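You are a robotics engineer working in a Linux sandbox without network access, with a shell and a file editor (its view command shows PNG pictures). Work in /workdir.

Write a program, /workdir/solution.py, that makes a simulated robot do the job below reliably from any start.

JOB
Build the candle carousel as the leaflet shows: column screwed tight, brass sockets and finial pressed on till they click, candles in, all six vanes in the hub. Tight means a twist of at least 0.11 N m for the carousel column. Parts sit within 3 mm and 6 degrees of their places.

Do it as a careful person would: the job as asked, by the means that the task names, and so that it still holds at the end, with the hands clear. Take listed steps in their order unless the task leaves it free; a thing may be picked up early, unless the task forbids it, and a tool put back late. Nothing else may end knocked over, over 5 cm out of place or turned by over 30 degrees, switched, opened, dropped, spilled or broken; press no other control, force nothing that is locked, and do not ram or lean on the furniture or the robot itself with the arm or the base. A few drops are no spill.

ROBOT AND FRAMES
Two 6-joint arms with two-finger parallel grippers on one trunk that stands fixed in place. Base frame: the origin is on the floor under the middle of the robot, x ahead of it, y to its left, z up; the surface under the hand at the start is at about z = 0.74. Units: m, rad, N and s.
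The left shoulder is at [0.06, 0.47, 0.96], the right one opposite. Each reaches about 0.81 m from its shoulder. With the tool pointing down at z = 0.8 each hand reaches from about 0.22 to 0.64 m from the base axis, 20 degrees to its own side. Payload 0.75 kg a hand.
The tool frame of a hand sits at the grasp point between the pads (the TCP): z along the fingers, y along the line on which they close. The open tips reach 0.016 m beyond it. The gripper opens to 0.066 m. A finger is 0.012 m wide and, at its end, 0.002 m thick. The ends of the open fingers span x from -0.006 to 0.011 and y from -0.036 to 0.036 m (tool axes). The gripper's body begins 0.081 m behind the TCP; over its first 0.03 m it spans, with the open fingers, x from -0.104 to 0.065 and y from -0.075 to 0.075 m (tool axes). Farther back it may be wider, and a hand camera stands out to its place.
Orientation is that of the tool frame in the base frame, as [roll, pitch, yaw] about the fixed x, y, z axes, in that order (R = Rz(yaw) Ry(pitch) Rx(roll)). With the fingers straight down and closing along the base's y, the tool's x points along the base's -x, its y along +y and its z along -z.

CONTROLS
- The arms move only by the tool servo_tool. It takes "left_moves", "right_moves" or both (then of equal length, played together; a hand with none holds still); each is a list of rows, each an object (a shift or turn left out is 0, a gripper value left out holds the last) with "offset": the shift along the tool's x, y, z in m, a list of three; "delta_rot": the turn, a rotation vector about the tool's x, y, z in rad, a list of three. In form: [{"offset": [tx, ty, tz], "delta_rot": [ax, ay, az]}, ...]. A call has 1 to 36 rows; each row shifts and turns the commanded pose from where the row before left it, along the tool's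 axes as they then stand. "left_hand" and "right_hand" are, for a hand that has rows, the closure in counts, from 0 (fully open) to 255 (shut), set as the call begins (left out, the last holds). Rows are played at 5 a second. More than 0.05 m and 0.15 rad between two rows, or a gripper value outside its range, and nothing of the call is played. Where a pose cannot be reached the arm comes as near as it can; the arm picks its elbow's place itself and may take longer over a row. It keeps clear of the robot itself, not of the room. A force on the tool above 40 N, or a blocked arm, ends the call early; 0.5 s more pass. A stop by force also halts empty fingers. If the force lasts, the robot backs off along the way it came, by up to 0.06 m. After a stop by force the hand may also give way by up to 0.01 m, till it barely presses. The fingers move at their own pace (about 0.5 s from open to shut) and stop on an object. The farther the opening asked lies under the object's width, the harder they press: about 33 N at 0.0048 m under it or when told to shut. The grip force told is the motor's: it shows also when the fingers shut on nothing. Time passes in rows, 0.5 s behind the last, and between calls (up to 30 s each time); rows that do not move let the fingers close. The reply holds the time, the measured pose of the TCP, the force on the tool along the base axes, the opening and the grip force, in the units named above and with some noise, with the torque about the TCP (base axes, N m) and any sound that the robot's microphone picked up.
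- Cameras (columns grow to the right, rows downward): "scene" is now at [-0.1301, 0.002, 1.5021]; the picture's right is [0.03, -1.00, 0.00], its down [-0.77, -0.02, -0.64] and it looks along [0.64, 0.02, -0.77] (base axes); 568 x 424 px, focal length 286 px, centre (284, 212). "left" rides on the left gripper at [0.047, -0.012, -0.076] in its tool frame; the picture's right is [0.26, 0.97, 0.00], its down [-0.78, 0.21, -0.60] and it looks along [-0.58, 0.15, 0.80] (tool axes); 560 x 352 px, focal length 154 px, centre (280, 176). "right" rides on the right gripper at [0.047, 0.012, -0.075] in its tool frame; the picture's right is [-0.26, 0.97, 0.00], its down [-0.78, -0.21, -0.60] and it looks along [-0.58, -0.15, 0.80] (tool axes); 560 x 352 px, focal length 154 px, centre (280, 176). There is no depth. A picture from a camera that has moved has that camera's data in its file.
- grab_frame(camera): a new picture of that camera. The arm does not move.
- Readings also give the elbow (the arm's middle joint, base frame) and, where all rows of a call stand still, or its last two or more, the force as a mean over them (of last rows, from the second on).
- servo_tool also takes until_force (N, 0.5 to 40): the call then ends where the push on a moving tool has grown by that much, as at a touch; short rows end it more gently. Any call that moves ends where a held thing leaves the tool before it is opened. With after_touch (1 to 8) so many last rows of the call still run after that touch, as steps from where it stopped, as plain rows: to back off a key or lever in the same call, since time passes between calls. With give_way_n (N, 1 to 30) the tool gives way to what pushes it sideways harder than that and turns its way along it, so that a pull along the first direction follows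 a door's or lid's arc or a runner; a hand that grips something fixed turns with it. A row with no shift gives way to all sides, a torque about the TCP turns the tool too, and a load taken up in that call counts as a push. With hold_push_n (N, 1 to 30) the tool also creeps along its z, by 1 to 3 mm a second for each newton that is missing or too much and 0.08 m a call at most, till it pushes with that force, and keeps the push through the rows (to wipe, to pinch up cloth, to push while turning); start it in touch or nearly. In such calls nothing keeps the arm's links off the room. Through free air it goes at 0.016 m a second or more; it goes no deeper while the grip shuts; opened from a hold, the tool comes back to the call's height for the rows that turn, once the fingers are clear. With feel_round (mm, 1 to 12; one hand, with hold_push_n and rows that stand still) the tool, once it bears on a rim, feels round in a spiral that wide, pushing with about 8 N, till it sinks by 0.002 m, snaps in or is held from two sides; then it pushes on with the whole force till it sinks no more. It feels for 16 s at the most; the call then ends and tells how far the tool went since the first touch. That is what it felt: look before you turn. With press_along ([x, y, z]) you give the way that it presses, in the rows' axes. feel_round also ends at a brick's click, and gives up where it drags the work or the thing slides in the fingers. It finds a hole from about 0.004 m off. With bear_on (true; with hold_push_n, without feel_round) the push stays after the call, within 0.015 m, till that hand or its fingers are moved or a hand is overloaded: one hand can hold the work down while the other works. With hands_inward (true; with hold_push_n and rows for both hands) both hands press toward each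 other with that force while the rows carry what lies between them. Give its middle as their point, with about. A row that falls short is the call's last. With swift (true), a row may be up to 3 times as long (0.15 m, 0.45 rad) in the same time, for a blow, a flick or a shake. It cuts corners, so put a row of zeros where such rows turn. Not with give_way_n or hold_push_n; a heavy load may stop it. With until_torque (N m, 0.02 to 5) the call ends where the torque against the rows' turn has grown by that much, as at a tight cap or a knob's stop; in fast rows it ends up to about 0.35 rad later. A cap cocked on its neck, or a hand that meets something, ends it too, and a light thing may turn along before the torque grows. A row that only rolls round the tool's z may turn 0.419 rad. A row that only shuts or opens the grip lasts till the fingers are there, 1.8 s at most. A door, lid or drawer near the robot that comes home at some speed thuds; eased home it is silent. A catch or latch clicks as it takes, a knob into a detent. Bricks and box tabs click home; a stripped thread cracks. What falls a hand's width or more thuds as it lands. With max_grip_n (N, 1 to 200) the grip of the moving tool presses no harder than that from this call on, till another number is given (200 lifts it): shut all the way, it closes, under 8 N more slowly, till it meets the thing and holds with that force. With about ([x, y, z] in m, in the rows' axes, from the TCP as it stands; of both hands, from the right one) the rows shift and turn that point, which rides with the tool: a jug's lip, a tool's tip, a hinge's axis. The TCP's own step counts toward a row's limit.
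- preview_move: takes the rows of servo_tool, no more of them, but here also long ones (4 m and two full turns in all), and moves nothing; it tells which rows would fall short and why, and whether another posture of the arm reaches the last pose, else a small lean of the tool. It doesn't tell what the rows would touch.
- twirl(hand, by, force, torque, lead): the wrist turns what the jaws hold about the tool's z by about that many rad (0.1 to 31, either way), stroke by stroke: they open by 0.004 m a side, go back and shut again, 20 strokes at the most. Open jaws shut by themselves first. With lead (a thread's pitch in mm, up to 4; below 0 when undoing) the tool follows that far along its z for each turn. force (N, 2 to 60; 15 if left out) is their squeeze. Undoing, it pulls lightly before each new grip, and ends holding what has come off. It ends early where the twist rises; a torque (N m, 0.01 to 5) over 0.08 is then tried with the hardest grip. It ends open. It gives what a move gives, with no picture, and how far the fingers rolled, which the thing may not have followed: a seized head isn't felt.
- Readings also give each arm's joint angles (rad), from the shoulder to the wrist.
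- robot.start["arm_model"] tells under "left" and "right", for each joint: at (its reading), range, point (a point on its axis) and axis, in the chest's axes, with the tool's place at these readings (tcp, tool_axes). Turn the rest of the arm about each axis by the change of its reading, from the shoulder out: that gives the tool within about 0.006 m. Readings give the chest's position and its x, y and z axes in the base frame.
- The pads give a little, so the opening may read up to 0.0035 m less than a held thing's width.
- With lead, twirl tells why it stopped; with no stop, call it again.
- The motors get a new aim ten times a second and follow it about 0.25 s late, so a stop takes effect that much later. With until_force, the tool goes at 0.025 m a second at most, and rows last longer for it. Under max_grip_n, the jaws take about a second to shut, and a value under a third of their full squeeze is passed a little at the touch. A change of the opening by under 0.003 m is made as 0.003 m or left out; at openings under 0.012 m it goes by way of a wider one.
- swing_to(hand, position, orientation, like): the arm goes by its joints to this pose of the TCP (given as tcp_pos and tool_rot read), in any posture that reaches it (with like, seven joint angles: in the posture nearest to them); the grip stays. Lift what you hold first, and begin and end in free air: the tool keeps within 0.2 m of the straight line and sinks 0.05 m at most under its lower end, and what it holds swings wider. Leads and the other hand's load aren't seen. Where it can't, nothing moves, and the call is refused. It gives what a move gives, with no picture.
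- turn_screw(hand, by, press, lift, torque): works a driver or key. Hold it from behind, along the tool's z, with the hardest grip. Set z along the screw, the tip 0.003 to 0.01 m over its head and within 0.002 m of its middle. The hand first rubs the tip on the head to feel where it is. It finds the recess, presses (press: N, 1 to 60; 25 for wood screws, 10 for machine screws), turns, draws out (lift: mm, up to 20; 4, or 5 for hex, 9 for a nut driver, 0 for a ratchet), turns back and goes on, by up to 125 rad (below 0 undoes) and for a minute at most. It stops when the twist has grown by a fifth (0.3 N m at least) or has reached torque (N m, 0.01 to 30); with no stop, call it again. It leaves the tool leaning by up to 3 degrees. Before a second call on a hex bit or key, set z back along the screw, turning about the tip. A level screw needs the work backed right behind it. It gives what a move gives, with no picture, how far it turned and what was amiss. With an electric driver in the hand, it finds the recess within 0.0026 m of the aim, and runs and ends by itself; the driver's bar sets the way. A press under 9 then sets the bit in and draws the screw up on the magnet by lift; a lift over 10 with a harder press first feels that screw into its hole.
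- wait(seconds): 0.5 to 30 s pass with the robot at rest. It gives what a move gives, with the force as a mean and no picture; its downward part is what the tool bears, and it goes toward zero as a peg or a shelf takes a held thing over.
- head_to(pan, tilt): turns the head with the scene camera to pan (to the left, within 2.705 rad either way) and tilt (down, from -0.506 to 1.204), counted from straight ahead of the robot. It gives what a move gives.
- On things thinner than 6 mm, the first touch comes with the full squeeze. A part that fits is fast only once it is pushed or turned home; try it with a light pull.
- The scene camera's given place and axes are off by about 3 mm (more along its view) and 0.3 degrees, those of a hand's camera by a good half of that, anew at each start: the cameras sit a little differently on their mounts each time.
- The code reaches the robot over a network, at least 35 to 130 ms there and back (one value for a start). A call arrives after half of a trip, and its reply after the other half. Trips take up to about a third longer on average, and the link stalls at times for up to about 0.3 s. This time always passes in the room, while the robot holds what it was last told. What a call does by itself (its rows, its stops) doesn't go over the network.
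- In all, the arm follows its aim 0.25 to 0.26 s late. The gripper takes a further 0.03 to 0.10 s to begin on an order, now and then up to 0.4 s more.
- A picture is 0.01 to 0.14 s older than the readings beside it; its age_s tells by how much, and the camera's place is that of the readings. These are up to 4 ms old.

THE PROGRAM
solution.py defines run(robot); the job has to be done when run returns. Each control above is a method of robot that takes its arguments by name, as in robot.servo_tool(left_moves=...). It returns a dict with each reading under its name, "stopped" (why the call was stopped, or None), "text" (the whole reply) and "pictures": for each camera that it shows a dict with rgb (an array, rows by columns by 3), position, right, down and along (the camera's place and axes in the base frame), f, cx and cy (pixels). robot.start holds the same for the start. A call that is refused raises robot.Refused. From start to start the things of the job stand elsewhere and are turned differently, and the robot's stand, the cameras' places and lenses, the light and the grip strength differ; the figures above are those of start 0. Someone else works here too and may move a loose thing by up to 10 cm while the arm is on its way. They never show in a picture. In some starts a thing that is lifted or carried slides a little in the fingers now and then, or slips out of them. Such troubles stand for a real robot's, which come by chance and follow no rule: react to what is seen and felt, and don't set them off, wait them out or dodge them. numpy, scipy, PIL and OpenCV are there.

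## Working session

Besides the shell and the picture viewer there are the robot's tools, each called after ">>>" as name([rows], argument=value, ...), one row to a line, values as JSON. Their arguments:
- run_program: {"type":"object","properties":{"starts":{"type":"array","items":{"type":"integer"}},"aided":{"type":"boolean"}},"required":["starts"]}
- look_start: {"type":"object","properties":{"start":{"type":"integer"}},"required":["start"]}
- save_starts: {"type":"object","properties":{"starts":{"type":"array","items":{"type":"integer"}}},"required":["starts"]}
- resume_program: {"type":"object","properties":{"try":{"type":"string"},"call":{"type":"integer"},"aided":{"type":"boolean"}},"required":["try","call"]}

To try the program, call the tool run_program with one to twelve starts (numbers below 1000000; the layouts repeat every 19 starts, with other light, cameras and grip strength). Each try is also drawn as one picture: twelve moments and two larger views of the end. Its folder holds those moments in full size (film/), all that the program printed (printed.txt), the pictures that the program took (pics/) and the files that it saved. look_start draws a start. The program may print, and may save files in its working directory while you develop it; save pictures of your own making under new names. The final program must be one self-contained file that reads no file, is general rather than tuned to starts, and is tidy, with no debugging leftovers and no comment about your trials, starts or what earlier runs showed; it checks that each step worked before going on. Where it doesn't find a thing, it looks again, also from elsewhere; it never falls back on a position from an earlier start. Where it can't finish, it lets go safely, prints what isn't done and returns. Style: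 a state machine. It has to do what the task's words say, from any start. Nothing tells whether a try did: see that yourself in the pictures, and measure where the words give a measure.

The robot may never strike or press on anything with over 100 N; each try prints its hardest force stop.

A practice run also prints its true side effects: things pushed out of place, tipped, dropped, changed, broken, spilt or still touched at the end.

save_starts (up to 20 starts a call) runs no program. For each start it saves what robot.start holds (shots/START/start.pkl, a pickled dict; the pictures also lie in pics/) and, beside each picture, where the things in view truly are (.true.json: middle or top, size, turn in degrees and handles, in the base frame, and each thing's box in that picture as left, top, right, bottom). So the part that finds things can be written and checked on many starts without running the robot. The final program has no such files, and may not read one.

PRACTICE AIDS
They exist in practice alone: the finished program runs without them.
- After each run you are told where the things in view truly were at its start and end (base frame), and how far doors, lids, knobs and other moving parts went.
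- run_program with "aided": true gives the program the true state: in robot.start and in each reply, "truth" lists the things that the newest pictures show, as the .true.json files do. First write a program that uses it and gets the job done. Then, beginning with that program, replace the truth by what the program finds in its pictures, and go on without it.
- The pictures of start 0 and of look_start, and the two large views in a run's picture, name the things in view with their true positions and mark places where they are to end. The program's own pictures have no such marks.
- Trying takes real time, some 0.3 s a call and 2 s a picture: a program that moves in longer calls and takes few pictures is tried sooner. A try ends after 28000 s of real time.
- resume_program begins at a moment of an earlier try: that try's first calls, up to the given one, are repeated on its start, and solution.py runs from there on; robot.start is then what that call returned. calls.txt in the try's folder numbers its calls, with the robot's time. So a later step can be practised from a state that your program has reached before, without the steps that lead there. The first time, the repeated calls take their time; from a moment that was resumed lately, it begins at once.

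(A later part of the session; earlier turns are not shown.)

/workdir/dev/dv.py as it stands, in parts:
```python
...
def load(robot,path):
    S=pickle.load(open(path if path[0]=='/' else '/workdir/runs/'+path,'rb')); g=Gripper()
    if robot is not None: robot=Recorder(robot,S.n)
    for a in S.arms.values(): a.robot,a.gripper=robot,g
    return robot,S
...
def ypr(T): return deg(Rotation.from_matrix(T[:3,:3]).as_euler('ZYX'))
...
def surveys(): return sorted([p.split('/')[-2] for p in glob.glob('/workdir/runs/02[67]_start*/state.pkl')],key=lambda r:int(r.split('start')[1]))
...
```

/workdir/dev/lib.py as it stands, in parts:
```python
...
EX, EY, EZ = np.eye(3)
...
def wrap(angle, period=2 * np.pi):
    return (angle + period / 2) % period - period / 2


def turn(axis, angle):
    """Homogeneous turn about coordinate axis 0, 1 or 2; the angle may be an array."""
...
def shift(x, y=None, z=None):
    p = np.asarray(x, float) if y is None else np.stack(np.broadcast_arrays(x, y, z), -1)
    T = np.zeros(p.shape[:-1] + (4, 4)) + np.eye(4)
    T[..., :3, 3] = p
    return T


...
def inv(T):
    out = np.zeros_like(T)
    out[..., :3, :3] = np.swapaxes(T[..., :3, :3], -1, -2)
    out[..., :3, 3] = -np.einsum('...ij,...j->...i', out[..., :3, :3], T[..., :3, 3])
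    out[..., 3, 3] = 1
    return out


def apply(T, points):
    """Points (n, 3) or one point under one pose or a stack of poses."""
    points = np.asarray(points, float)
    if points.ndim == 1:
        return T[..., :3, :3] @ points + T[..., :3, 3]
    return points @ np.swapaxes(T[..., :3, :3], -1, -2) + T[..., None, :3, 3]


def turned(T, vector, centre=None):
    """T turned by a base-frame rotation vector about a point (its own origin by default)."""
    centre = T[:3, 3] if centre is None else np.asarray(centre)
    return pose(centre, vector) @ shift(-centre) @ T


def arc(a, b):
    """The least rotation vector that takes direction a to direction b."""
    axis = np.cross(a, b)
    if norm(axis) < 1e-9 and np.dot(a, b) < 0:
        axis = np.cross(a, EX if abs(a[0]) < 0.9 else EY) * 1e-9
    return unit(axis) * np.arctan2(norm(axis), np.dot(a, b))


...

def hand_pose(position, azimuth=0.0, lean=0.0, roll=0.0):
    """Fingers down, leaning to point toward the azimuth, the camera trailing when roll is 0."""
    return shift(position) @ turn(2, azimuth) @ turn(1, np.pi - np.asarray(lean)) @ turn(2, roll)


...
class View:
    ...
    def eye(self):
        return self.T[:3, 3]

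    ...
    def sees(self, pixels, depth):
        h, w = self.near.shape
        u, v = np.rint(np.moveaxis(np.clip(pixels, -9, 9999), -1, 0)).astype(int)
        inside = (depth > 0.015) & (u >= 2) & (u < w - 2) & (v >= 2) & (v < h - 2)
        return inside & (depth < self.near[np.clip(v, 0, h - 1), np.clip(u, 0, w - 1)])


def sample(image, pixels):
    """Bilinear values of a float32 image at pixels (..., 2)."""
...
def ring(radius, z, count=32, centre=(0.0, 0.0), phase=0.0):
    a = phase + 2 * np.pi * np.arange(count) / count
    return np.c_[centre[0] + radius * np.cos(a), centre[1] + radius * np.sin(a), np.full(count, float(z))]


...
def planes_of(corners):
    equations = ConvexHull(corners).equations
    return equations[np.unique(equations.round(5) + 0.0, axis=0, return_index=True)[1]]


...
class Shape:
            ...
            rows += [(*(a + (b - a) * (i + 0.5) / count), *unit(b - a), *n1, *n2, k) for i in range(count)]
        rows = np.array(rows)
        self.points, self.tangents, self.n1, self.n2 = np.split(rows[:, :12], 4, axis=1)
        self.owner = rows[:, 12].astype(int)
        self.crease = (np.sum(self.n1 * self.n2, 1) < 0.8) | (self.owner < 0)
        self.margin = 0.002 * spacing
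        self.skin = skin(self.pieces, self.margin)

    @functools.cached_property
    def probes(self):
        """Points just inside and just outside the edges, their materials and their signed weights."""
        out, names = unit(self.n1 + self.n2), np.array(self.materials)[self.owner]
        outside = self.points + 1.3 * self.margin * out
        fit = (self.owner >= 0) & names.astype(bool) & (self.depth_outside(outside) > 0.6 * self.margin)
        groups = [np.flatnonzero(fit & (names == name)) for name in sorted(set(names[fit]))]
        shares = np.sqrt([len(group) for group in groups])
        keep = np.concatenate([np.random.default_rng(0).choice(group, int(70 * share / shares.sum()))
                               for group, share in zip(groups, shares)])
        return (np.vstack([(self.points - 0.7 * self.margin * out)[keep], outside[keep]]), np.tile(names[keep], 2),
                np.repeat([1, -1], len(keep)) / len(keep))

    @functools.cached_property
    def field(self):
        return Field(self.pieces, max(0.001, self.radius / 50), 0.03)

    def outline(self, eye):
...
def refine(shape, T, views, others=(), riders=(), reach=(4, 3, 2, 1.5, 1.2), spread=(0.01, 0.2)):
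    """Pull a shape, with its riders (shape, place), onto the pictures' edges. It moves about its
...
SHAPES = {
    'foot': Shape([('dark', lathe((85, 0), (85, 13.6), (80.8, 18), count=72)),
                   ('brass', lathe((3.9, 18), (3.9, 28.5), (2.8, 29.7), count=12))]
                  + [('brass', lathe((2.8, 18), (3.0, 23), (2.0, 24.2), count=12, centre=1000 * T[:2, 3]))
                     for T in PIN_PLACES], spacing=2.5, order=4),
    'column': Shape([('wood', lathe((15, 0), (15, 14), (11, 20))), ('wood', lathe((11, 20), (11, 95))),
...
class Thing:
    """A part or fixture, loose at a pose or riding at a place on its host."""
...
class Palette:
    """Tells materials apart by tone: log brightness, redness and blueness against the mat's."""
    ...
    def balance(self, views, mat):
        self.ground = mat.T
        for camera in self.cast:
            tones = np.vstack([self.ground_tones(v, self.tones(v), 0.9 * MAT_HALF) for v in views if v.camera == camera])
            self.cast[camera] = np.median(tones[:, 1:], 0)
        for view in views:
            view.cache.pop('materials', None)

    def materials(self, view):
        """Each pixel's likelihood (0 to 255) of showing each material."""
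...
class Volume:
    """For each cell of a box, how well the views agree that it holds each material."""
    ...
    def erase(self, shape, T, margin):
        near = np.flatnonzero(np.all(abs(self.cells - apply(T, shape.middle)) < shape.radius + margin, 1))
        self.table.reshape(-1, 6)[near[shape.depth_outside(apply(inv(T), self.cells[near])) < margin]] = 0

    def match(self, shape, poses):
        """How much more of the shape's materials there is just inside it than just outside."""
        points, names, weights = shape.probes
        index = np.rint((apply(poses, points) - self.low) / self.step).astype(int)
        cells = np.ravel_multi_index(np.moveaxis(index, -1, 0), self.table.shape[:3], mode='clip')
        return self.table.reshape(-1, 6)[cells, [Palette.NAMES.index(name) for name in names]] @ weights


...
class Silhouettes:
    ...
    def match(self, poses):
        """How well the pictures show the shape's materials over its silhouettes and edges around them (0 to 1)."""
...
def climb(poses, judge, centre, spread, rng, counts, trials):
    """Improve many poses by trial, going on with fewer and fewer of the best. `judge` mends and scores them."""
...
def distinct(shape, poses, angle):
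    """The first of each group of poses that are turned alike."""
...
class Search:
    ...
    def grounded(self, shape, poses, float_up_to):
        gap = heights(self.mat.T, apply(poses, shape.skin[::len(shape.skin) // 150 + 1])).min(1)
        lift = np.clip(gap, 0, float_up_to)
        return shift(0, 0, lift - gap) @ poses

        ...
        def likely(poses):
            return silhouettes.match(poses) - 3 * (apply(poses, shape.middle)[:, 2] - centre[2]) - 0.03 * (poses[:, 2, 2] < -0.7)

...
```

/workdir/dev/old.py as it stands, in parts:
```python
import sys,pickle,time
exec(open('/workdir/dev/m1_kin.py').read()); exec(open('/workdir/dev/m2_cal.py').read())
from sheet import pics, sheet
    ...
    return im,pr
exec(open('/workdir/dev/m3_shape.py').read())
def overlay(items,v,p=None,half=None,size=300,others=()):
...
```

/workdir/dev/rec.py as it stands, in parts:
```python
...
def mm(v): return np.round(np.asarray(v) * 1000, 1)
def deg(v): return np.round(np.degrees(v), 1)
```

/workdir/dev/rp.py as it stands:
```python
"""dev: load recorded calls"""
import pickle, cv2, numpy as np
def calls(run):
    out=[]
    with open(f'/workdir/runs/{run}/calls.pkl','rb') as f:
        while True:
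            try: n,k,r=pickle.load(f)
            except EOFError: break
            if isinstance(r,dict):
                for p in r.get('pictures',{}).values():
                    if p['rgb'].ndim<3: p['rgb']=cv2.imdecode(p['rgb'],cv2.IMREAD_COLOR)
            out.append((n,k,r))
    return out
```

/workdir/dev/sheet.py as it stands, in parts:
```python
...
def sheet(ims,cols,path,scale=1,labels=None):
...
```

```bash
cd /workdir/dev; cat m8_find.py s1.py t_det1.py t_leaf.py t_cal5.py
```

```text
# ----------------------------------------------------------- finding things

class Palette:
    """Tells materials apart by tone: log brightness, redness and blueness against the mat's."""

    TONES = {'green': ((-0.1, -0.03, -0.01), (0.17, 0.04, 0.03)), 'wood': ((-0.25, 0.36, -0.05), (0.38, 0.075, 0.08)),
             'dark': ((-1.1, 0.32, 0.28), (0.33, 0.075, 0.06)), 'red': ((-1.42, 1.33, 1.16), (0.35, 0.33, 0.26)),
             'brass': ((-0.44, 0.34, -0.6), (0.6, 0.13, 0.27)), 'cream': ((0.56, 0.03, 0.1), (0.15, 0.055, 0.055)),
             'table': ((0.0, 0.23, 0.02), (0.23, 0.06, 0.05)), 'other': ((-1.0, 0.0, 0.2), (1.8, 0.5, 0.5))}
    NAMES = list(TONES)[:6]
    SHEAR = np.array([[1, 0, 0], [0.11, 1, 0], [0, 0.7, 1]], np.float32)

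    def __init__(self):
        self.cast = {camera: np.array([0.09, -0.38]) for camera in HANDS + ('scene',)}
        self.ground = shift(0.47, 0.05, TABLE_HEIGHT)

    @staticmethod
    def tones(view):
        rgb = cv2.GaussianBlur(view.rgb.astype(np.float32), (0, 0), 0.6)
        r, g, b = (np.log(rgb + 10) - 0.3 * np.log(280 - rgb)).transpose(2, 0, 1)
        return np.dstack([g, r - g, b - g])

    def ground_tones(self, view, tones, half):
        pixel, depth = view.project(apply(self.ground, box(*np.linspace(-half, half, 40).T, (0,))))
        return sample(tones, pixel[view.sees(pixel, depth)])

    def balance(self, views, mat):
        self.ground = mat.T
        for camera in self.cast:
            tones = np.vstack([self.ground_tones(v, self.tones(v), 0.9 * MAT_HALF) for v in views if v.camera == camera])
            self.cast[camera] = np.median(tones[:, 1:], 0)
        for view in views:
            view.cache.pop('materials', None)

    def materials(self, view):
        """Each pixel's likelihood (0 to 255) of showing each material."""
        if 'materials' not in view.cache:
            tones = self.tones(view)
            ground = self.ground_tones(view, tones, MAT_HALF + 0.04)
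            level = np.percentile(ground[:, 0] if len(ground) > 40 else tones[np.isinf(view.near), 0], 60)
            tones = (tones - np.r_[level, self.cast[view.camera]].astype(np.float32)) @ self.SHEAR.T
            odds = np.dstack([(1 + np.square((tones - mean) / spread) @ np.ones(3, np.float32) / 6) ** -4.5 / spread.prod()
                              for mean, spread in np.array(list(self.TONES.values()), np.float32)])
            view.cache['materials'] = (255 * odds[..., :6] / odds.sum(-1, keepdims=True)).astype(np.uint8)
        return view.cache['materials']


class Volume:
    """For each cell of a box, how well the views agree that it holds each material."""

    def __init__(self, palette, views, low, high, step):
        self.low, self.step = np.asarray(low, float), step
        size = np.rint((np.asarray(high) - self.low) / step).astype(int) + 1
        self.cells = (np.indices(size).reshape(3, -1).T * step + self.low).astype(np.float32)
        total, weight = np.zeros((len(self.cells), 6), np.float32), np.full(len(self.cells), 0.03, np.float32)
        for view in views:
            local = (self.cells - view.eye.astype(np.float32)) @ view.T[:3, :3].astype(np.float32)
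            pixel = local[:, :2] * (np.float32(view.f) / np.maximum(local[:, 2:], 1e-3)) + view.centre.astype(np.float32)
            seen = np.flatnonzero(view.sees(pixel, local[:, 2]))
            worth = (view.f / 700) ** 2 / np.maximum(np.square(local[seen]).sum(1), 0.03)
            total[seen] += sample(palette.materials(view), pixel[seen]) * worth[:, None]
            weight[seen] += 255 * worth
        self.table = np.square(total / weight[:, None]).reshape(*size, 6)

    def erase(self, shape, T, margin):
        near = np.flatnonzero(np.all(abs(self.cells - apply(T, shape.middle)) < shape.radius + margin, 1))
        self.table.reshape(-1, 6)[near[shape.depth_outside(apply(inv(T), self.cells[near])) < margin]] = 0

    def match(self, shape, poses):
        """How much more of the shape's materials there is just inside it than just outside."""
        points, names, weights = shape.probes
        index = np.rint((apply(poses, points) - self.low) / self.step).astype(int)
        cells = np.ravel_multi_index(np.moveaxis(index, -1, 0), self.table.shape[:3], mode='clip')
        return self.table.reshape(-1, 6)[cells, [Palette.NAMES.index(name) for name in names]] @ weights


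def best_views(views, points, count):
    """The views that show some points in most detail."""
    worth = [np.mean(view.sees(*view.project(points)) * (view.f / norm(points - view.eye)) ** 2) for view in views]
    return [views[k] for k in np.argsort(worth)[::-1][:count] if worth[k] > 0]


class Silhouettes:
    """Cut-outs of the views around one place, to compare with a shape's silhouettes."""

    def __init__(self, palette, views, shape, centre, others, reach):
        self.shape, self.size = shape, int(np.clip(2 * reach / 0.0009, 60, 130))
        self.names = sorted(set(filter(None, shape.materials)))
        size, layers, lenses, tiles = self.size, [Palette.NAMES.index(name) for name in self.names], [], []
        for view in views:
            T, f = pose(view.eye, arc(EZ, unit(centre - view.eye))), size / 2 * norm(centre - view.eye) / reach
            lenses.append(np.array([[f, 0, size / 2, 0], [0, f, size / 2, 0], [0, 0, 1, 0]]) @ inv(T))
            rays = np.dstack([*(np.indices((size, size))[::-1] - size / 2) / f, np.ones((size, size))])
            pixel, depth = view.project(apply(T, rays * norm(centre - view.eye)))
            colour = [sample(smoothed(view, 0.6), pixel + step) for step in ((-.8, 0), (.8, 0), (0, -.8), (0, .8))]
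            edges = edge_strength(*colour[:2]) ** 2 + edge_strength(*colour[2:]) ** 2
            tiles.append((*sample(palette.materials(view), pixel).transpose(2, 0, 1)[layers] / 255,
                          edges / (edges + 0.25 ** 2), view.sees(pixel, depth)))
        *shown, edges, seen = np.swapaxes(tiles, 0, 1)
        self.lenses, self.canvas = np.array(lenses), np.zeros(np.shape(shown), np.uint8)
        for other, T in others:
            self.draw([(self.names.index(name), self.pixels(piece, T[None])[0])
                       for piece, name in zip(other.pieces, other.materials) if name in self.names])
        weight = seen * (self.canvas == 0)
        shown = shown - np.sum(shown * weight, (2, 3), keepdims=True) / (weight.sum((2, 3), keepdims=True) + 1)
        self.image = np.stack([shown * weight, edges * weight, weight], -1).astype(np.float32).reshape(-1, size, 3)

    def pixels(self, corners, poses):
        p = np.c_[corners, np.ones(len(corners))] @ np.swapaxes(self.lenses @ poses[:, None], -1, -2)
        return np.clip(8 * p[..., :2] / np.maximum(p[..., 2:], 0.01), -9999, 9999).astype(np.int32, order='C')

    def draw(self, pieces):
        for layer, outlines in pieces:
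            for tile, corners in zip(self.canvas[layer], outlines):
                cv2.fillConvexPoly(tile, cv2.convexHull(corners), 1, cv2.LINE_8, 3)

    def match(self, poses):
        """How well the pictures show the shape's materials over its silhouettes and edges around them (0 to 1)."""
        pieces = [(self.names.index(name), self.pixels(piece[::1 + len(piece) // 48], poses))
                  for piece, name in zip(self.shape.pieces, self.shape.materials) if name]
        scores, whole = [], np.sum(self.image[..., 0] ** 2) + 1e-6
        for k in range(len(poses)):
            self.canvas[:] = 0
            self.draw([(layer, outlines[k]) for layer, outlines in pieces])
            mask = self.canvas.reshape(-1, self.size)
            shown, _, weight, _ = cv2.mean(self.image, mask)
            _, edges, rim, _ = cv2.mean(self.image, mask - cv2.erode(mask, None))
            scores.append(0.6 * shown * np.sqrt(cv2.countNonZero(mask) / (weight + 1e-6) / whole) + 0.4 * edges / (rim + 0.05))
        return np.array(scores)


def climb(poses, judge, centre, spread, rng, counts, trials):
    """Improve many poses by trial, going on with fewer and fewer of the best. `judge` mends and scores them."""
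    poses, scores = judge(poses)
    for k, count in enumerate(counts):
        keep = np.argsort(-scores)[:count]
        poses, scores = poses[keep], scores[keep]
        for _ in range(max(1, trials // len(keep))):
            change = rng.normal(size=(len(keep), 6)) * (rng.random((len(keep), 6)) < 0.5) * spread * 0.35 ** (k / len(counts))
            middle = apply(poses, centre)
            tried, tried_scores = judge(pose(middle + change[:, :3], change[:, 3:]) @ shift(-middle) @ poses)
            better = tried_scores > scores
            poses[better], scores[better] = tried[better], tried_scores[better]
    return poses[np.argsort(-scores)]


def distinct(shape, poses, angle):
    """The first of each group of poses that are turned alike."""
    keys = poses[:, :3, 2]
    if shape.order:
        spin = shape.order * np.arctan2(poses[:, 1, 0], poses[:, 0, 0])
        keys = np.c_[keys, np.cos(spin) / shape.order, np.sin(spin) / shape.order]
    kept = []
    while len(poses):
        kept.append(poses[0])
        apart = norm(keys - keys[0]) > angle
        poses, keys = poses[apart], keys[apart]
    return np.array(kept)


class Search:
    """Looks for parts that lie about within a box."""

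    def __init__(self, palette, views, mat, known, low, high, rng):
        self.palette, self.views, self.mat, self.rng = palette, views, mat, rng
        self.volume, self.known = Volume(palette, views, low, high, 0.003), []
        for thing in known:
            self.explain(thing.shape, thing.T)

    def explain(self, shape, T):
        self.volume.erase(shape, T, 0.005)
        self.known.append((shape, T))

    def grounded(self, shape, poses, float_up_to):
        gap = heights(self.mat.T, apply(poses, shape.skin[::len(shape.skin) // 150 + 1])).min(1)
        lift = np.clip(gap, 0, float_up_to)
        return shift(0, 0, lift - gap) @ poses

    def guesses(self, shape, cells, counts):
        """Poses in which the shape might rest with its main material at the cells, the likeliest first."""
        def judge(poses):
            poses = self.grounded(shape, poses, 0)
            return poses, self.volume.match(shape, poses)

        rng, hull = self.rng, ConvexHull(shape.corners)
        a, b, c = np.moveaxis(shape.corners[hull.simplices], 1, 0)
        area = norm(np.cross(b - a, c - a))
        down = hull.equations[rng.choice(len(area), len(cells), p=area / area.sum()), :3]
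        down[::8] = -EZ
        poses = turn(2, rng.uniform(0, 2 * np.pi, len(cells))) @ turn(1, np.arccos(np.clip(-down[:, 2], -1, 1))) \
            @ turn(2, -np.arctan2(down[:, 1], down[:, 0]))
        points, names, weights = shape.probes
        inner = rng.choice(points[(weights > 0) & (names == shape.materials[0])], len(cells))
        poses = shift(cells - np.einsum('nij,nj->ni', poses[:, :3, :3], inner)) @ poses
        spread = np.array([0.007, 0.007, 0, 0, 0, 0.007 / shape.radius + 0.07])
        return climb(poses, judge, shape.middle, spread, rng, counts, 3000)

    def leads(self, shape):
        """Cells of one place after another where the part may be, the likeliest first."""
        cells, untried = self.volume.cells, np.ones(len(self.volume.cells))
        while True:
            mass = self.volume.table[..., Palette.NAMES.index(shape.materials[0])].astype(float)
            mass = np.maximum(mass - ndimage.uniform_filter(mass, (25, 25, 1)), 0).ravel() ** 2 + 1e-12
            if np.max(mass * untried) < 0.002:
                return
            best = self.guesses(shape, cells[self.rng.choice(len(mass), 6000, p=mass * untried / (mass @ untried))], [2000, 1000, 300])[0]
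            near = np.flatnonzero(norm(cells[:, :2] - apply(best, shape.middle)[:2]) < shape.radius + 0.02)
            near = near[shape.depth_outside(apply(inv(best), cells[near])) < 0.012]
            untried[near] = 1e-6
            yield cells[self.rng.choice(near, 1500, p=mass[near] / mass[near].sum())]

    def find(self, kinds, seeds=()):
        """Fits for as many of these kinds of part (all of one material) as can be seen."""
        wanted, found, doubtful = list(kinds), [], []

        def accept(fit, least):
            middle = apply(fit.T, SHAPES[fit.kind].middle)
            apart = all(shape.depth_outside(apply(inv(T), middle)) > 0 for shape, T in self.known)
            if fit.kind in wanted and fit.worth > least and apart:
                wanted.remove(fit.kind)
                found.append(fit)
                self.explain(SHAPES[fit.kind], fit.T)

        for kind, T in seeds:
            if self.volume.match(SHAPES[kind], T[None])[0] > 0.08:
                accept(self.fit(kind, T[None], ()), 1.1)
        for cells in itertools.islice(self.leads(SHAPES[kinds[0]]), len(wanted) + 5 if wanted else 0):
            fits = [self.fit(kind, self.guesses(SHAPES[kind], cells, [1000, 700, 500, 500])) for kind in sorted(set(kinds))]
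            doubtful.append(max(fits, key=lambda fit: fit.worth))
            accept(doubtful[-1], 1.15)
            if not wanted:
                break
        for fit in sorted(doubtful, key=lambda fit: -fit.worth):
            accept(fit, 0.92)
        self.doubtful = doubtful
        return found

    def fit(self, kind, poses, counts=(30, 20, 12, 8, 6)):
        """The pose near some rough ones that the pictures bear out best."""
        def likely(poses):
            return silhouettes.match(poses) - 3 * (apply(poses, shape.middle)[:, 2] - centre[2]) - 0.03 * (poses[:, 2, 2] < -0.7)

        def judge(poses):
            poses = self.grounded(shape, poses, 0.016)
            return poses, likely(poses)

        shape = SHAPES[kind]
        centre, reach = apply(poses[0], shape.middle), 1.25 * shape.radius + 0.01
        poses = distinct(shape, poses[norm(apply(poses, shape.middle) - centre) < shape.radius], 0.15)[:100]
        views = best_views(self.views, apply(poses[0], shape.probes[0]), 9)
        near = [(other, T) for other, T in self.known if other.depth_outside(apply(inv(T), centre)) < reach + 0.03]
        silhouettes = Silhouettes(self.palette, views, shape, centre, near, reach)
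        spread = np.repeat([0.003, 0.08 + 0.003 / shape.radius], 3)
        poses = climb(poses, judge, shape.middle, spread, self.rng, counts, 130)
        fits = [refine(shape, T, views, near, reach=(3, 2.5, 2, 1.5, 1.2)) for T in distinct(shape, poses, 0.06)[:4]]
        for fit, cover in zip(fits, likely(np.array([fit.T for fit in fits]))):
            fit.kind, fit.worth = kind, fit.score + cover
        return max(fits, key=lambda fit: fit.worth)
from dv import *
def find_mat(view):
    xs,ys=np.arange(.1,.9,.004),np.arange(-.8,.9,.004)
    P=np.stack(np.broadcast_arrays(xs[:,None],ys[None],.75),-1); px,d=view.project(P)
    c=np.log(sample(cv2.GaussianBlur(view.rgb.astype(np.float32),(0,0),.7),px)+10); r,b=c[...,0]-c[...,1],c[...,2]-c[...,1]
    g=(np.exp(-((r-.05)/.09)**2-((b+.3)/.17)**2)-np.exp(-((r-.24)/.09)**2-((b+.38)/.17)**2))*view.sees(px,d)
    best=(-9,)
    k=np.stack(np.meshgrid(np.arange(-60,61),np.arange(-115,116),indexing='ij'),-1)*.004
    for yaw in np.radians(np.arange(-8,8.1,1)):
        out=(abs(k@turn(2,yaw)[:2,:2])-MAT_HALF).max(-1)
        K=((out<0)&(out>-.03))*1.-((out>0)&(out<.03)); s=cv2.filter2D(g.astype(np.float32),-1,(K/abs(K).sum()).astype(np.float32),borderType=cv2.BORDER_CONSTANT)
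        i,j=np.unravel_index(s.argmax(),s.shape); best=max(best,(s[i,j],xs[i],ys[j],yaw))
    return best
def go(arm,space,q,rng,**k):
    way=route(arm,space,q,None,rng); assert way is not None
    path=[];a=arm.goal
    for b in way: path.append(arm.sweep(a,b)); a=b
    return arm.follow(np.vstack(path),**k)
def parkq(arm): return arm.chain.inverse(hand_pose([0.25,-arm.chain.side*0.66,1.05],-arm.chain.side*0.7,0.1))
def run(robot):
    robot=Recorder(robot); t0=time.time(); S=State(); rig=S.rig=Rig(robot.start); g=Gripper(); arms=S.arms={h:Arm(robot,h,rig,g) for h in HANDS}; rng=np.random.default_rng(0)
    for a in arms.values(): a.resync(); a.follow(a.sweep(a.goal,parkq(a)))
    V=S.V=[View('scene',robot.grab_frame(camera='scene')['pictures']['scene'])]
    s,x,y,yaw=find_mat(V[0]); mat=Thing('mat',shift(x,y,.75)@turn(2,yaw)); S.mat=mat.T
    px=np.stack(np.meshgrid(np.arange(568),np.arange(424)),-1); V[0].near[V[0].on_level(px,.74)[...,0]<x-.23]=0
    things=[Thing('leaflet',shift(.16,v,-.01),mat) for v in (-.15,.15)]+[Thing('other kit',np.eye(4),mat),Thing('trunk',np.eye(4))]+[Thing('candle',T,mat) for T in RACK_PLACES['candle']]
    space=Space(g,mat,things)
    for a in arms.values():
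        side=-a.chain.side
        P=apply(mat.T,np.array([(u,side*v,0) for u in np.arange(-.21,.26,.03) for v in np.arange(-.12,.6 if side>0 else .48,.03)]))
        for q in lookouts(a,space,P,14,rng,.87):
            go(a,space,q,rng,rest=2); V.append(a.look())
        go(a,space,parkq(a),rng)
    print('survey',time.time()-t0); t0=time.time(); S.X,n=rig.calibrate(V); print('cal',time.time()-t0,n,rig.residual)
    for a in arms.values(): a.goal=a.q
    save(S)
from dv import *
NAME={'column':'column','vane':'vane','socket':'socket','hub':'hub','foot':'foot','candle':'chime','finial':'finial'}
for run in (surveys()[int(sys.argv[1])::int(sys.argv[2])] if len(sys.argv[1])<3 else sys.argv[1:]):
    _,S=load(None,f'/tmp/S_{run}.pkl'); V=S.V; mat=Thing('mat',S.mat); pal=Palette(); t0=time.time(); pal.balance(V,mat); rng=np.random.default_rng(0)
    c=mat.T[:3,3]; se=Search(pal,V[1:],mat,[Thing('racks',np.eye(4),mat),Thing('foot',S.foot),Thing('other kit',np.eye(4),mat),Thing('leaflet',pickle.load(open(f'/tmp/L_{run}.pkl','rb')))],c+[-.24,-.6,-.009],c+[.29,.58,.039],rng)
    tr=true_things(run); ft=[t for t in tr if 'foot' in t['name']][0]; off=S.foot[:3,3]-[*ft['centre'][:2],.751]
    out=[]; line=[]
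    for kinds in (['hub'],['candle']*4,['vane']*6,['column'],['socket']*4+['finial']):
        F=se.find(kinds,[(kinds[0],mat.T@T) for T in RACK_PLACES.get(kinds[0],[])])
        line.append('\n  '+kinds[0]+f' ({len(se.doubtful)})'+(' MISSING' if len(F)<len(kinds) else ''))
        for f in F:
            sh=SHAPES[f.kind]; m=apply(f.T,sh.middle)-off; ts=[t for t in tr if NAME[f.kind] in t['name']]; t=min(ts,key=lambda t:norm(m-t['centre'])) if ts else None
            e=norm(m-t['centre'])*1000 if t else 99; tilt=deg(angle_between(f.T[:3,2],EZ))
            line.append(f"{f.worth*100:.0f}"+('' if e<6 and abs(tilt-t['tilt'])<5 else f"[e{e:.0f} t{tilt:.0f}/{t['tilt']}]" if e<25 else f"[{f.kind[0]}{tilt:.0f}]"))
            out.append((f.kind,f.T,f.score))
    pickle.dump(out,open(f'/tmp/D_{run}.pkl','wb')); print(run,round(time.time()-t0),'s',' '.join(line).replace('\n',' |'))
from dv import *
ims=[]
for run in surveys():
    _,S=load(None,f'/tmp/S_{run}.pkl'); V=S.V; mat=Thing('mat',S.mat); pal=Palette(); t0=time.time(); pal.balance(V,mat); rng=np.random.default_rng(0)
    c=mat.T[:3,3]; vol=Volume(pal,V,c+[.1,-.6,-.01],c+[.5,.6,.26],.01); sh=SHAPES['leaflet']; n=3000
    P=mat.T@shift(rng.uniform(.15,.32,n),rng.uniform(-.35,.35,n),-.01)@turn(2,rng.uniform(-.3,.3,n))
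    T=climb(P,lambda p:(p,vol.match(sh,p)),np.zeros(3),np.array([.02,.02,0,0,0,.06]),rng,[200,50,10],600)[0]
    f=refine(sh,T,V,reach=(8,6,4,3,2,1.5),spread=(.02,.02,1e-4,1e-4,1e-4,.1)); g=refine(sh,f.T,V,reach=(6,4,3,2,1.5))
    print(run,show(inv(mat.T)@T),round(vol.match(sh,T[None])[0],2),show(inv(mat.T)@f.T),round(f.score,2),show(inv(f.T)@g.T),round(g.score,2),round(time.time()-t0,1),pal.cast['scene'].round(2))
    pickle.dump(f.T,open(f'/tmp/L_{run}.pkl','wb')); ims.append(draw(V[0],[(sh,f.T)],2,size=100))
sheet(ims[:8],4,'/workdir/v/a.png')
from dv import *
import lib
for run in surveys()[int(sys.argv[1])::2]:
    _,S=load(None,run+'/state.pkl'); V=S.V; rig=S.rig; rows=np.load(f'/tmp/rows_{run}.npy'); lib.feature_tracks=lambda v:rows
    rig.adopt(np.zeros(36),V); rig.calibrate(V); e0=rig.errors()
    f=refine(SHAPES['mat'],S.mat,V[1:],reach=(12,9,7,5,4,3,2),spread=(.02,.05))
    tr=true_things(run); ft=[t for t in tr if 'foot' in t['name']][0]; F=refine(SHAPES['foot'],shift(*ft['centre'][:2],.751)@turn(2,np.radians(ft['yaw'])),V[1:],reach=(8,6,4,3,2,1.5))
    lev=lambda T: shift(T[0,3],T[1,3],.7507)@turn(2,np.arctan2(T[1,0],T[0,0]))
    mat=Thing('mat',lev(f.T)); foot=Thing('foot',lev(F.T)); t0=time.time()
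    polish(rig,V,[[mat,Thing('racks',np.eye(4),mat)],[foot]]); dt=time.time()-t0
    G=refine(SHAPES['foot'],foot.T,V[1:],reach=(1.2,)); g=refine(SHAPES['racks'],mat.T,V[1:],reach=(1.2,)); m=refine(SHAPES['mat'],mat.T,V[1:],reach=(1.2,))
    per=[mm(refine(SHAPES['foot'],foot.T,[v for v in V if v.camera==h],reach=(2,1.5,1.2)).T[:3,3]-foot.T[:3,3]) for h in HANDS]
    print(run,f'{dt:.1f}s foot err',mm(F.T[:3,3]-[*ft['centre'][:2],.751]),'->',mm(foot.T[:3,3]-[*ft['centre'][:2],.751]),'scores',np.round([f.score,m.score,g.score,F.score,G.score],2),*per)
    print('    ',mm(rig.errors()[:15]),'\n    ',mm(rig.errors()[15:30]))
    S.mat=mat.T; S.foot=foot.T
    for a in S.arms.values(): a.robot=type('R',(),{'n':S.n})
    sys.stdout,o=open('/dev/null','w'),sys.stdout; save(S,f'/tmp/S_{run}.pkl'); sys.stdout=o
```

```bash
cd /workdir/dev; cat p8.py; echo ------; cat p10.py; echo -----; cat rec.py; cat go.sh dry.sh mk.sh
```

```text
from dv import *
def run(robot):
    robot,S=load(robot,'022_start6/state.pkl'); arm=S.arms['right']; c=arm.chain; H,W,goal=S.H,S.W,S.goal; p=H[:3,3]
    W=turned(W,[0,0,2.6],goal[:3,3]); q0=c.inverse(W)
    arm.resync()
    def roll(to,z,F,n):
        q=c.inverse(shift(0,0,z)@W); q[5]=to
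        J=arm.rates(p)[:3]; a1=q+arm.play.mean(0); a1[1]=q[1]+arm.play[1,1]+F*-J[2,1]/265
        a0=c.inverse(arm.aim); a0=a0+c.offsets(a0)
        arm.send(arm.rows(a0+np.linspace(0,1,n+1)[1:,None]*(a1-a0))+[{'offset':[0,0,0]}]*2); arm.goal=arm.q
        return a1[5]-arm.q[5]
    done=0
    for stroke in range(4):
        z=(arm.T@H)[2,3]-goal[2,3]; roll(q0[5],z,6,2)
        for a in np.arange(q0[5]+.45,2.9,.45):
            z=(arm.T@H)[2,3]-goal[2,3]
            lag=roll(a,z,6,4); M=[arm.reply['right_wrist_torque'][2]]+[arm.rest(1)['right_wrist_torque'][2] for k in range(2)]
            r=robot.grab_frame(camera='scene'); tr={t['name']:t for t in r.get('truth',[])}
            print(f'q6 {a:.2f} lag {lag*1000:.1f} off',mm((arm.T@H)[:3,3]-goal[:3,3]),'Fz',arm.force[2],'M',M,[(tr[n]['centre'][2],tr[n]['yaw']) for n in ('carousel foot','carousel column') if n in tr])
            if np.mean(M)>.15: done+=1
            if done>=3: break
        save(S,f's{stroke}.pkl'); z=(arm.T@H)[2,3]-goal[2,3]
        roll(a,z,0,1); arm.rest(3,opening=.034)
        if done>=3: break
        roll(q0[5],z,0,20); arm.goal=arm.q; arm.resync(); arm.settle(shift(0,0,z)@W,within=(.0007,.002,.02)); arm.rest(5,opening=0)
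    arm.rest(3,opening=.05); arm.glide(shift(0,0,.06)@arm.T)
    save(S)
------
from dv import *
UP=np.diag([.005**-2,.005**-2,.002**-2,.01**-2,.01**-2,.2**-2])
def run(robot):
    robot,S=load(robot,'024_start6/state.pkl'); arm=S.arms['right']; c=arm.chain; col=SHAPES['column']; hub=SHAPES['hub']; vane=SHAPES['vane']
    arm.resync(); arm.glide(shift(0,0,.02)@arm.T)
    f=refine(vane,shift(.315,.081,.766)@turn(1,.05),S.V); print(show(f.T),f.score); T=f.T
    G=hand_pose((.012,0,.005),0,np.radians(25))@shift(-PAD)
    travel(arm,T@G@shift(0,0,-.1),height=.99)
    H0,H=pick(S,arm,'vane',T,G,.01); S.H0=H0
    goal=S.hub@VANE_PLACES[5]; W=goal@inv(H)
    travel(arm,shift(-.02,-.03,.06)@W,height=.99,rest=2); vs=[arm.look()]; vs[-1].tool=arm.T
    for d in ((.0,.03,.035),(0,-.03,.035),(0,0,.025)):
        arm.glide(shift(d)@W,rest=2); vs.append(arm.look()); vs[-1].tool=arm.T
    f=refine(hub,S.hub,vs,stiffness=UP); print('hub',show(S.hub),'->',show(f.T),f.score)
    for v in vs: g=refine(vane,v.tool@H,[v],spread=(.001,.03)); print(show(inv(v.tool)@g.T),g.score)
    sheet([draw(v,[(hub,f.T),(vane,v.tool@H)],scale=2,size=100) for v in vs],4,'col.png')
    S.hub=f.T; S.H=H; S.vs=vs; save(S,'held.pkl')
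    goal=f.T@VANE_PLACES[5]; W=goal@inv(H); p=apply(H,[0,0,-.013]); S.W=W; S.goal=goal
    for off in ((0,0),(.001,0),(-.001,0),(0,.001),(0,-.001),(.002,0),(-.002,0),(0,0)):
        arm.glide(shift(0,0,.017)@W,rest=1)
        z=peck(arm,W,p,.013,off); where(robot.grab_frame(camera='scene'),'hub')
    arm.glide(shift(0,0,.001)@W,step=.005,rest=2); status(arm,H,goal); v=arm.look()
    arm.rest(4,opening=.025); arm.glide(shift(0,0,.04)@W,rest=2); v2=arm.look(); f=refine(vane,goal,[v2],spread=(.002,.05)); print(show(goal),show(f.T),f.score)
    sheet([draw(v,[(vane,goal)]),draw(v2,[(vane,f.T)])],2,'end.png'); where(robot.grab_frame(camera='scene'),'hub','vane')
    save(S)
-----

import pickle, time, os, sys
np.set_printoptions(suppress=True, precision=4, linewidth=190)
class Recorder:
    """dev only: counts and logs calls"""
    def __init__(s, robot, n=0):
        s.robot, s.start, s.n, s.Refused = robot, robot.start, n, robot.Refused
        s.f = open('calls.pkl', 'ab'); s.last = robot.start
        if not n: pickle.dump(('start', {}, robot.start), s.f)
    def __getattr__(s, name):
        def call(**k):
            s.n += 1
            try: r = getattr(s.robot, name)(**k)
            except s.Refused as e:
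                print('REFUSED', s.n, name, e); pickle.dump((name, k, e.args), s.f); raise
            light = dict(r); light['pictures'] = {c: {**p, 'rgb': cv2.imencode('.png', np.ascontiguousarray(p['rgb']), [cv2.IMWRITE_PNG_COMPRESSION, 1])[1]} for c, p in r.get('pictures', {}).items()}
            pickle.dump((name, k, light), s.f); s.f.flush()
            if 'left_tcp_pos' in r:
                s.last = r
                extra = [l for l in r['text'].split('\n') if l and not l.startswith(('left', 'right', 'chest', 'head', 't:'))]
                if extra: print(f'   [{s.n} {name} t={r["t"]}]', ' | '.join(extra))
            return r
        return call
def mm(v): return np.round(np.asarray(v) * 1000, 1)
def deg(v): return np.round(np.degrees(v), 1)
#!/bin/bash
cd /workdir/dev; ./mk.sh; cp $1.py /workdir/solution.py; sed -i "1i import sys; sys.path.insert(0,'/workdir/dev')" /workdir/solution.py
#!/bin/bash
cd /workdir/dev; ./go.sh $1; mkdir -p /tmp/dry; cd /tmp/dry; rm -f *
st=$(grep -o "load(robot,'[^']*'" /workdir/dev/$1.py | head -1 | cut -d"'" -f2)
python3 -u -c "
import runpy,sys
g=runpy.run_path('/workdir/solution.py'); g['run'](g['Fake']('$st')); print('DRY OK')" 2>&1 | tail -${2:-6}
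#!/bin/bash
# builds lib.py from the parts
cd /workdir/dev; cat m[0-9]_*.py > lib.py
```

View /workdir/start0/pics/000_scene.png

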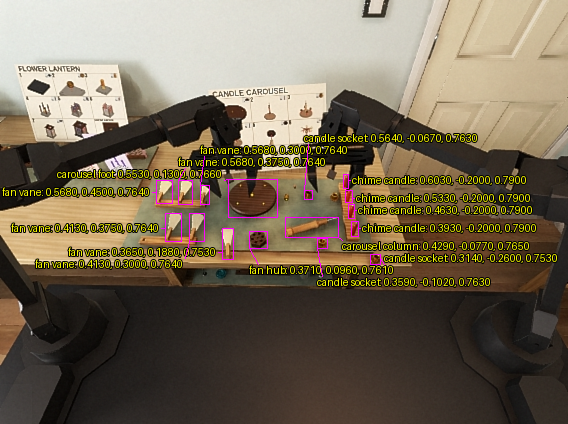

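```bash
cd /workdir/dev; python3 - <<'EOF'
import re
s=open('m3_shape.py').read()
s=s.replace('''    @functools.cached_property
    def field(self):''','''    @functools.cached_property
    def rests(self):
        """The directions (shape's frame) that can point down while it lies still on a level top."""
        centre = np.average([p.mean(0) for p in self.pieces], 0, [ConvexHull(p).volume for p in self.pieces])
        planes = planes_of(self.corners)
        feet = centre - planes[:, :3] * (planes @ np.r_[centre, 1])[:, None]
        return planes[(feet @ planes[:, :3].T + planes[:, 3]).max(1) < 1e-6, :3]

    @functools.cached_property
    def field(self):''')
open('m3_shape.py','w').write(s)
s=open('m1_kin.py').read()
s=s.replace('''def hand_pose(position''','''def laid(down):
    """The turn about the origin that makes a direction (or each of several) point down."""
    return turn(1, np.arccos(np.clip(-down[..., 2], -1, 1))) @ turn(2, -np.arctan2(down[..., 1], down[..., 0]))


def levelled(T, height):
    return shift(T[0, 3], T[1, 3], height) @ turn(2, np.arctan2(T[1, 0], T[0, 0]))


def hand_pose(position''')
open('m1_kin.py','w').write(s)
s=open('m8_find.py').read()
s=s.replace('''        return view.cache['materials']

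''','''        return view.cache['materials']

    def agreement(self, views, points):
        """How well the views agree that each point is of each material (0 to 1)."""
        points = points.astype(np.float32)
        total, weight = np.zeros((len(points), 6), np.float32), np.full(len(points), 0.03, np.float32)
        for view in views:
            local = (points - view.eye.astype(np.float32)) @ view.T[:3, :3].astype(np.float32)
            pixel = local[:, :2] * (np.float32(view.f) / np.maximum(local[:, 2:], 1e-3)) + view.centre.astype(np.float32)
            seen = np.flatnonzero(view.sees(pixel, local[:, 2]))
            worth = (view.f / 700) ** 2 / np.maximum(np.square(local[seen]).sum(1), 0.03)
            total[seen] += sample(self.materials(view), pixel[seen]) * worth[:, None]
            weight[seen] += 255 * worth
        return np.square(total / weight[:, None])

''',1)
a=s.index("        total, weight = np.zeros((len(self.cells), 6)"); b=s.index("    def erase(self")
s=s[:a]+"        self.table = palette.agreement(views, self.cells).reshape(*size, 6)\n\n"+s[b:]
s=s.replace('''        poses = turn(2, rng.uniform(0, 2 * np.pi, len(cells))) @ turn(1, np.arccos(np.clip(-down[:, 2], -1, 1))) \\
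            @ turn(2, -np.arctan2(down[:, 1], down[:, 0]))
''','''        poses = turn(2, rng.uniform(0, 2 * np.pi, len(cells))) @ laid(down)
''')
s=s.replace("        self.doubtful = doubtful\n","")
s=s.replace('''class Search:''','''def find_level(palette, views, shape, centre, reach, spin, step, rng):
    """The pose of a big level thing, within a reach (x, y) and a turn of a guess, by its colours."""
    corners = apply(centre, shape.corners)
    margin = np.r_[np.add(reach, 0.05), 0]
    volume = Volume(palette, views, corners.min(0) - margin, corners.max(0) + margin, step)
    x, y, yaw = rng.uniform(-1, 1, (3, 4000)) * np.r_[reach, spin][:, None]
    spread = np.array([0.02, 0.02, 0, 0, 0, min(spin, 0.06)])
    return climb(centre @ shift(x, y, 0) @ turn(2, yaw), lambda poses: (poses, volume.match(shape, poses)),
                 np.zeros(3), spread, rng, [300, 50, 10], 900)[0]


def turn_to_pins(palette, views, T):
    """The foot's pose, turned about its axis to where the brass of its pins shows."""
    brass = palette.agreement(views, apply(T, ring(62, 22, 180) / 1000))[:, Palette.NAMES.index('brass')]
    brass = ndimage.gaussian_filter1d(np.sqrt(brass).reshape(4, -1).sum(0), 1.0, mode='wrap')
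    return T @ turn(2, brass.argmax() * np.pi / 90 - np.pi / 4)


class Search:''')
a=s.index("        poses = climb(poses, judge, shape.middle, spread, self.rng, counts, 130)")
s=s[:a]+'''        upright = poses[poses[:, 2, 2] > 0.98][:1]
        poses = distinct(shape, climb(poses, judge, shape.middle, spread, self.rng, counts, 130), 0.06)[:4]
        fits = [refine(shape, T, views, near, reach=widths) for T in poses]
        for T in [max(fits, key=lambda fit: fit.score).T, *upright]:
            down = shape.rests[np.argmin(shape.rests @ T[2, :3])]
            T = self.grounded(shape, turned(T, arc(T[:3, :3] @ down, -EZ), apply(T, shape.middle))[None], 0.016)[0]
            fits.append(refine(shape, T, views, near, reach=widths, spread=(0.01, 0.01, 0.01, 0.01, 0.01, 0.2)))
        for fit, cover in zip(fits, likely(np.array([fit.T for fit in fits]))):
            fit.kind, fit.worth = kind, fit.score + cover
        return max(fits, key=lambda fit: fit.worth + 0.02 * (fit in fits[len(poses):]))
'''
s=s.replace("        shape = SHAPES[kind]\n        centre, reach =","        shape, widths = SHAPES[kind], (3, 2.5, 2, 1.5, 1.2)\n        centre, reach =")
open('m8_find.py','w').write(s)
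EOF
cat > mk.sh <<'EOF'
#!/bin/bash
# builds lib.py from the parts
cd /workdir/dev; cat m[0-9]_*.py m[a-j]_*.py 2>/dev/null > lib.py; true
EOF
./mk.sh
cat > t_lev.py <<'EOF'
from dv import *
for k,sh in SHAPES.items():
    if k in('socket','finial','candle','column','hub'): print(k,np.unique(deg(np.arccos(-sh.rests[:,2])).round()))
sh=SHAPES['vane']; print('vane',[(deg(np.arccos(-d[2])),d.round(2)) for d in sh.rests])
for run in surveys():
    _,S=load(None,f'data/S_{run}.pkl'.replace('data','/workdir/dev/data')); V=S.V; pal=Palette(); rng=np.random.default_rng(0); t0=time.time()
    near=V[0].near.copy(); V[0].near[:]=np.inf
    M=find_level(pal,V[:1],SHAPES['mat'],shift(.48,.03,.75),(.2,.3),.2,.01,rng); V[0].near=near
    mat=Thing('mat',M); pal.balance(V,mat); t1=time.time()
    F=find_level(pal,V,SHAPES['foot'],M,(.2,.35),0,.008,rng); f=refine(SHAPES['foot'],F,V[1:],reach=(8,6,4,3,2)); F2=turn_to_pins(pal,V[1:],f.T); t2=time.time()
    L=find_level(pal,V,SHAPES['leaflet'],M@shift(.23,0,-.01),(.1,.35),.3,.012,rng); l=refine(SHAPES['leaflet'],L,V,reach=(8,6,4,3,2,1.5),spread=(.02,.02,1e-4,1e-4,1e-4,.1)); t3=time.time()
    d=inv(S.foot)@F2
    print(run,'mat',mm((inv(S.mat)@M)[:2,3]),ypr(inv(S.mat)@M)[0],'foot',mm((inv(S.foot)@F)[:2,3]),mm(d[:3,3]),deg(wrap(np.radians(ypr(d)[0]),np.pi/2)),'leaf',mm((inv(S.mat)@l.T)[:2,3]),ypr(l.T)[0],round(l.score,2),np.round([t1-t0,t2-t1,t3-t2],1))
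EOF
python3 t_lev.py; sed -i 's/ ({len(se.doubtful)})//; s#/tmp/S_#/workdir/dev/data/S_#; s#/tmp/L_#/workdir/dev/data/L_#' t_det1.py
```

```text
column [  0.  91. 180.]
socket [  0.  57. 109. 180.]
candle [  0.  90. 180.]
hub [  0.  90. 180.]
finial [  0. 127. 180.]
vane [(np.float64(90.0), array([-1., -0.,  0.])), (np.float64(85.9), array([-0.11,  0.99, -0.07])), (np.float64(36.5), array([ 0. , -0.6, -0.8])), (np.float64(167.4), array([ 0.  , -0.22,  0.98])), (np.float64(154.3), array([ 0.08, -0.43,  0.9 ])), (np.float64(151.1), array([ 0.09, -0.48,  0.88])), (np.float64(30.0), array([ 0.17,  0.47, -0.87])), (np.float64(90.0), array([ 1., -0.,  0.]))]
027_start0 mat [8.8 4.7] -0.3 foot [-0.9  1.2] [-0.   0.   0.1] 1.1 leaf [215.1 -67.4] 7.0 0.67 [0.1 1.3 0.3]
026_start1 mat [3.1 4.4] 0.3 foot [-3.2  0.4] [0.  0.1 0.1] -0.8 leaf [238.6 -40.1] -9.1 0.3 [0.1 1.3 0.3]
027_start2 mat [4.8 4.5] 0.4 foot [-3.  -0.1] [-0.1 -0.   0.2] -0.8 leaf [227.2  69.6] -5.8 0.58 [0.1 1.3 0.3]
026_start3 mat [ 5.9 -0.7] -1.0 foot [0.4 0.9] [-0.   0.   0.2] -0.9 leaf [212.6 -31.7] -7.4 0.62 [0.1 1.3 0.3]
026_start4 mat [ 5.7 -7. ] -0.2 foot [0.2 0.9] [-0.1  0.   0.2] 1.0 leaf [204.7   0.9] -0.4 0.62 [0.1 1.3 0.3]
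027_start5 mat [ 6.3 -0.3] -0.2 foot [-0.4  1.2] [-0.   0.   0.2] 1.0 leaf [232.8  50.5] -9.7 0.66 [0.1 1.3 0.3]
026_start7 mat [ 3.5 -5.2] -0.2 foot [-1.3  1.2] [-0.  -0.   0.1] -0.8 leaf [221.5 -19.5] 1.7 0.65 [0.1 1.3 0.3]
027_start8 mat [1.7 1.1] 0.2 foot [-0.   1.9] [0.  0.  0.2] 1.1 leaf [222.1 -60. ] 1.5 0.59 [0.1 1.4 0.3]
026_start9 mat [3.1 5.2] 0.0 foot [ 0.1 -1.4] [-0.  -0.   0.1] -1.1 leaf [230.5   2.4] 0.7 0.65 [0.1 1.3 0.3]
027_start10 mat [6.9 0.4] 0.4 foot [-3.3  1.3] [-0.   0.   0.2] -0.8 leaf [248.8  35.6] 4.6 0.61 [0.1 1.3 0.3]
027_start12 mat [ 0.7 90.7] 0.9 foot [-1.1  1.8] [-0.   0.   0.2] 1.1 leaf [226.4   4.8] -4.6 0.62 [0.1 1.3 0.3]
027_start13 mat [2.  0.4] -0.1 foot [-2.   2.4] [-0.   0.   0.2] -0.8 leaf [225.6 -40.3] 9.4 0.59 [0.1 1.4 0.3]
026_start18 mat [3.1 2. ] 0.3 foot [-0.6  1.9] [ 0.  -0.   0.1] 1.2 leaf [235.2  36.6] -3.4 0.65 [0.1 1.4 0.3]
```

```bash
cd /workdir/dev; cat > t_x.py <<'EOF'
from dv import *
for run in surveys():
    _,S=load(None,f'/workdir/dev/data/S_{run}.pkl'); D=pickle.load(open(f'data/D_{run}.pkl','rb')); L=pickle.load(open(f'data/L_{run}.pkl','rb'))
    o=[]
    for k,T,s in D:
        if k=='vane' and T[2,2]<.99: o.append(f"v{(-T[2,:3]).round(2)}@{mm(apply(inv(S.mat),T[:3,3])).round()}")
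        if k in('socket','finial','column') and T[2,2]<.99: o.append(f"{k[0]}{deg(np.arccos(T[2,2])):.0f}")
    print(run[4:],mm((inv(S.mat)@L)[:2,3]),ypr(L)[0],*o)
_,S=load(None,f'/workdir/dev/data/S_027_start12.pkl'); V=S.V; pal=Palette(); V[0].near[:]=np.inf
m=pal.materials(V[0]); sheet([V[0].rgb,np.ascontiguousarray(m[...,[1,0,5]])],2,'/workdir/v/a.png',1)
EOF
python3 t_x.py
```

```text
start0 [215.8 -67.4] 7.0 v[ 0.04  0.32 -0.95]@[-182.   49.    4.] c91 f89 s9
start1 [235.8 -38. ] -10.9 v[ 0.14  0.52 -0.84]@[  7. 429.   3.] v[ 0.05  0.29 -0.95]@[-173.  162.    4.] c91 s61 f87
start2 [227.7  69.6] -5.7 v[ 0.04  0.3  -0.95]@[-69. 395.   4.] v[ 0.14  0.57 -0.81]@[-58. 462.   2.] v[ 0.03  0.3  -0.95]@[-185.  122.    3.] c91 f92
start3 [213.1 -31.8] -7.5 v[ 0.04  0.3  -0.95]@[ 36. 406.   4.] v[ 0.13  0.15 -0.98]@[-124.  461.    4.] c91 f86 s67
start4 [205.2   0.6] -0.4 v[ 0.04  0.3  -0.95]@[118. 396.   5.] v[ 0.05  0.45 -0.89]@[-58. 409.   2.] v[ 0.04  0.3  -0.95]@[118. 396.   5.] c94 s12 f88
start5 [233.4  50.5] -9.7 v[ 0.14  0.51 -0.85]@[-48. 400.   2.] c93 s110 f89
start7 [222.1 -19.5] 1.7 v[ 0.16  0.46 -0.87]@[270. 230.   3.] v[ 0.04  0.57 -0.82]@[-199.  331.    3.] v[ 0.04  0.28 -0.96]@[-174.  126.    5.] v[ 0.15  0.54 -0.83]@[-68. 439.   3.] c91 s110 f93
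start8 [222.6 -60.2] 1.5 v[ 0.04  0.54 -0.84]@[-194.  313.    1.] v[ 0.17  0.51 -0.84]@[-189.  155.    3.] c91 f90
start9 [231.2   2.4] 0.7 v[ 0.16  0.48 -0.86]@[ -4. 420.   3.] c91 s59 s57 f90
start10 [249.3  35.4] 4.6 v[ 0.05  0.51 -0.86]@[198. 286.   3.] c98 s108 f90 s125
start12 [226.9   4.9] -4.6 v[ 0.14  0.6  -0.78]@[-180.  258.    3.] v[ 0.05  0.29 -0.96]@[-174.   73.    4.] v[-0.11  0.99 -0.08]@[-194.  119.   -5.] c91 s109 s110 f92
start13 [ 243.8 -143.7] 9.3 v[ 0.03  0.29 -0.96]@[164. 365.   2.] v[ 0.03  0.29 -0.96]@[164. 365.   2.] c91 f90
start18 [235.8  37. ] -3.4 v[ 0.05  0.43 -0.9 ]@[-183.  201.    3.] v[ 0.05  0.43 -0.9 ]@[-183.  201.    3.] v[-0.11  0.99 -0.13]@[-114.  409.   -6.] c89 f91 s129
```

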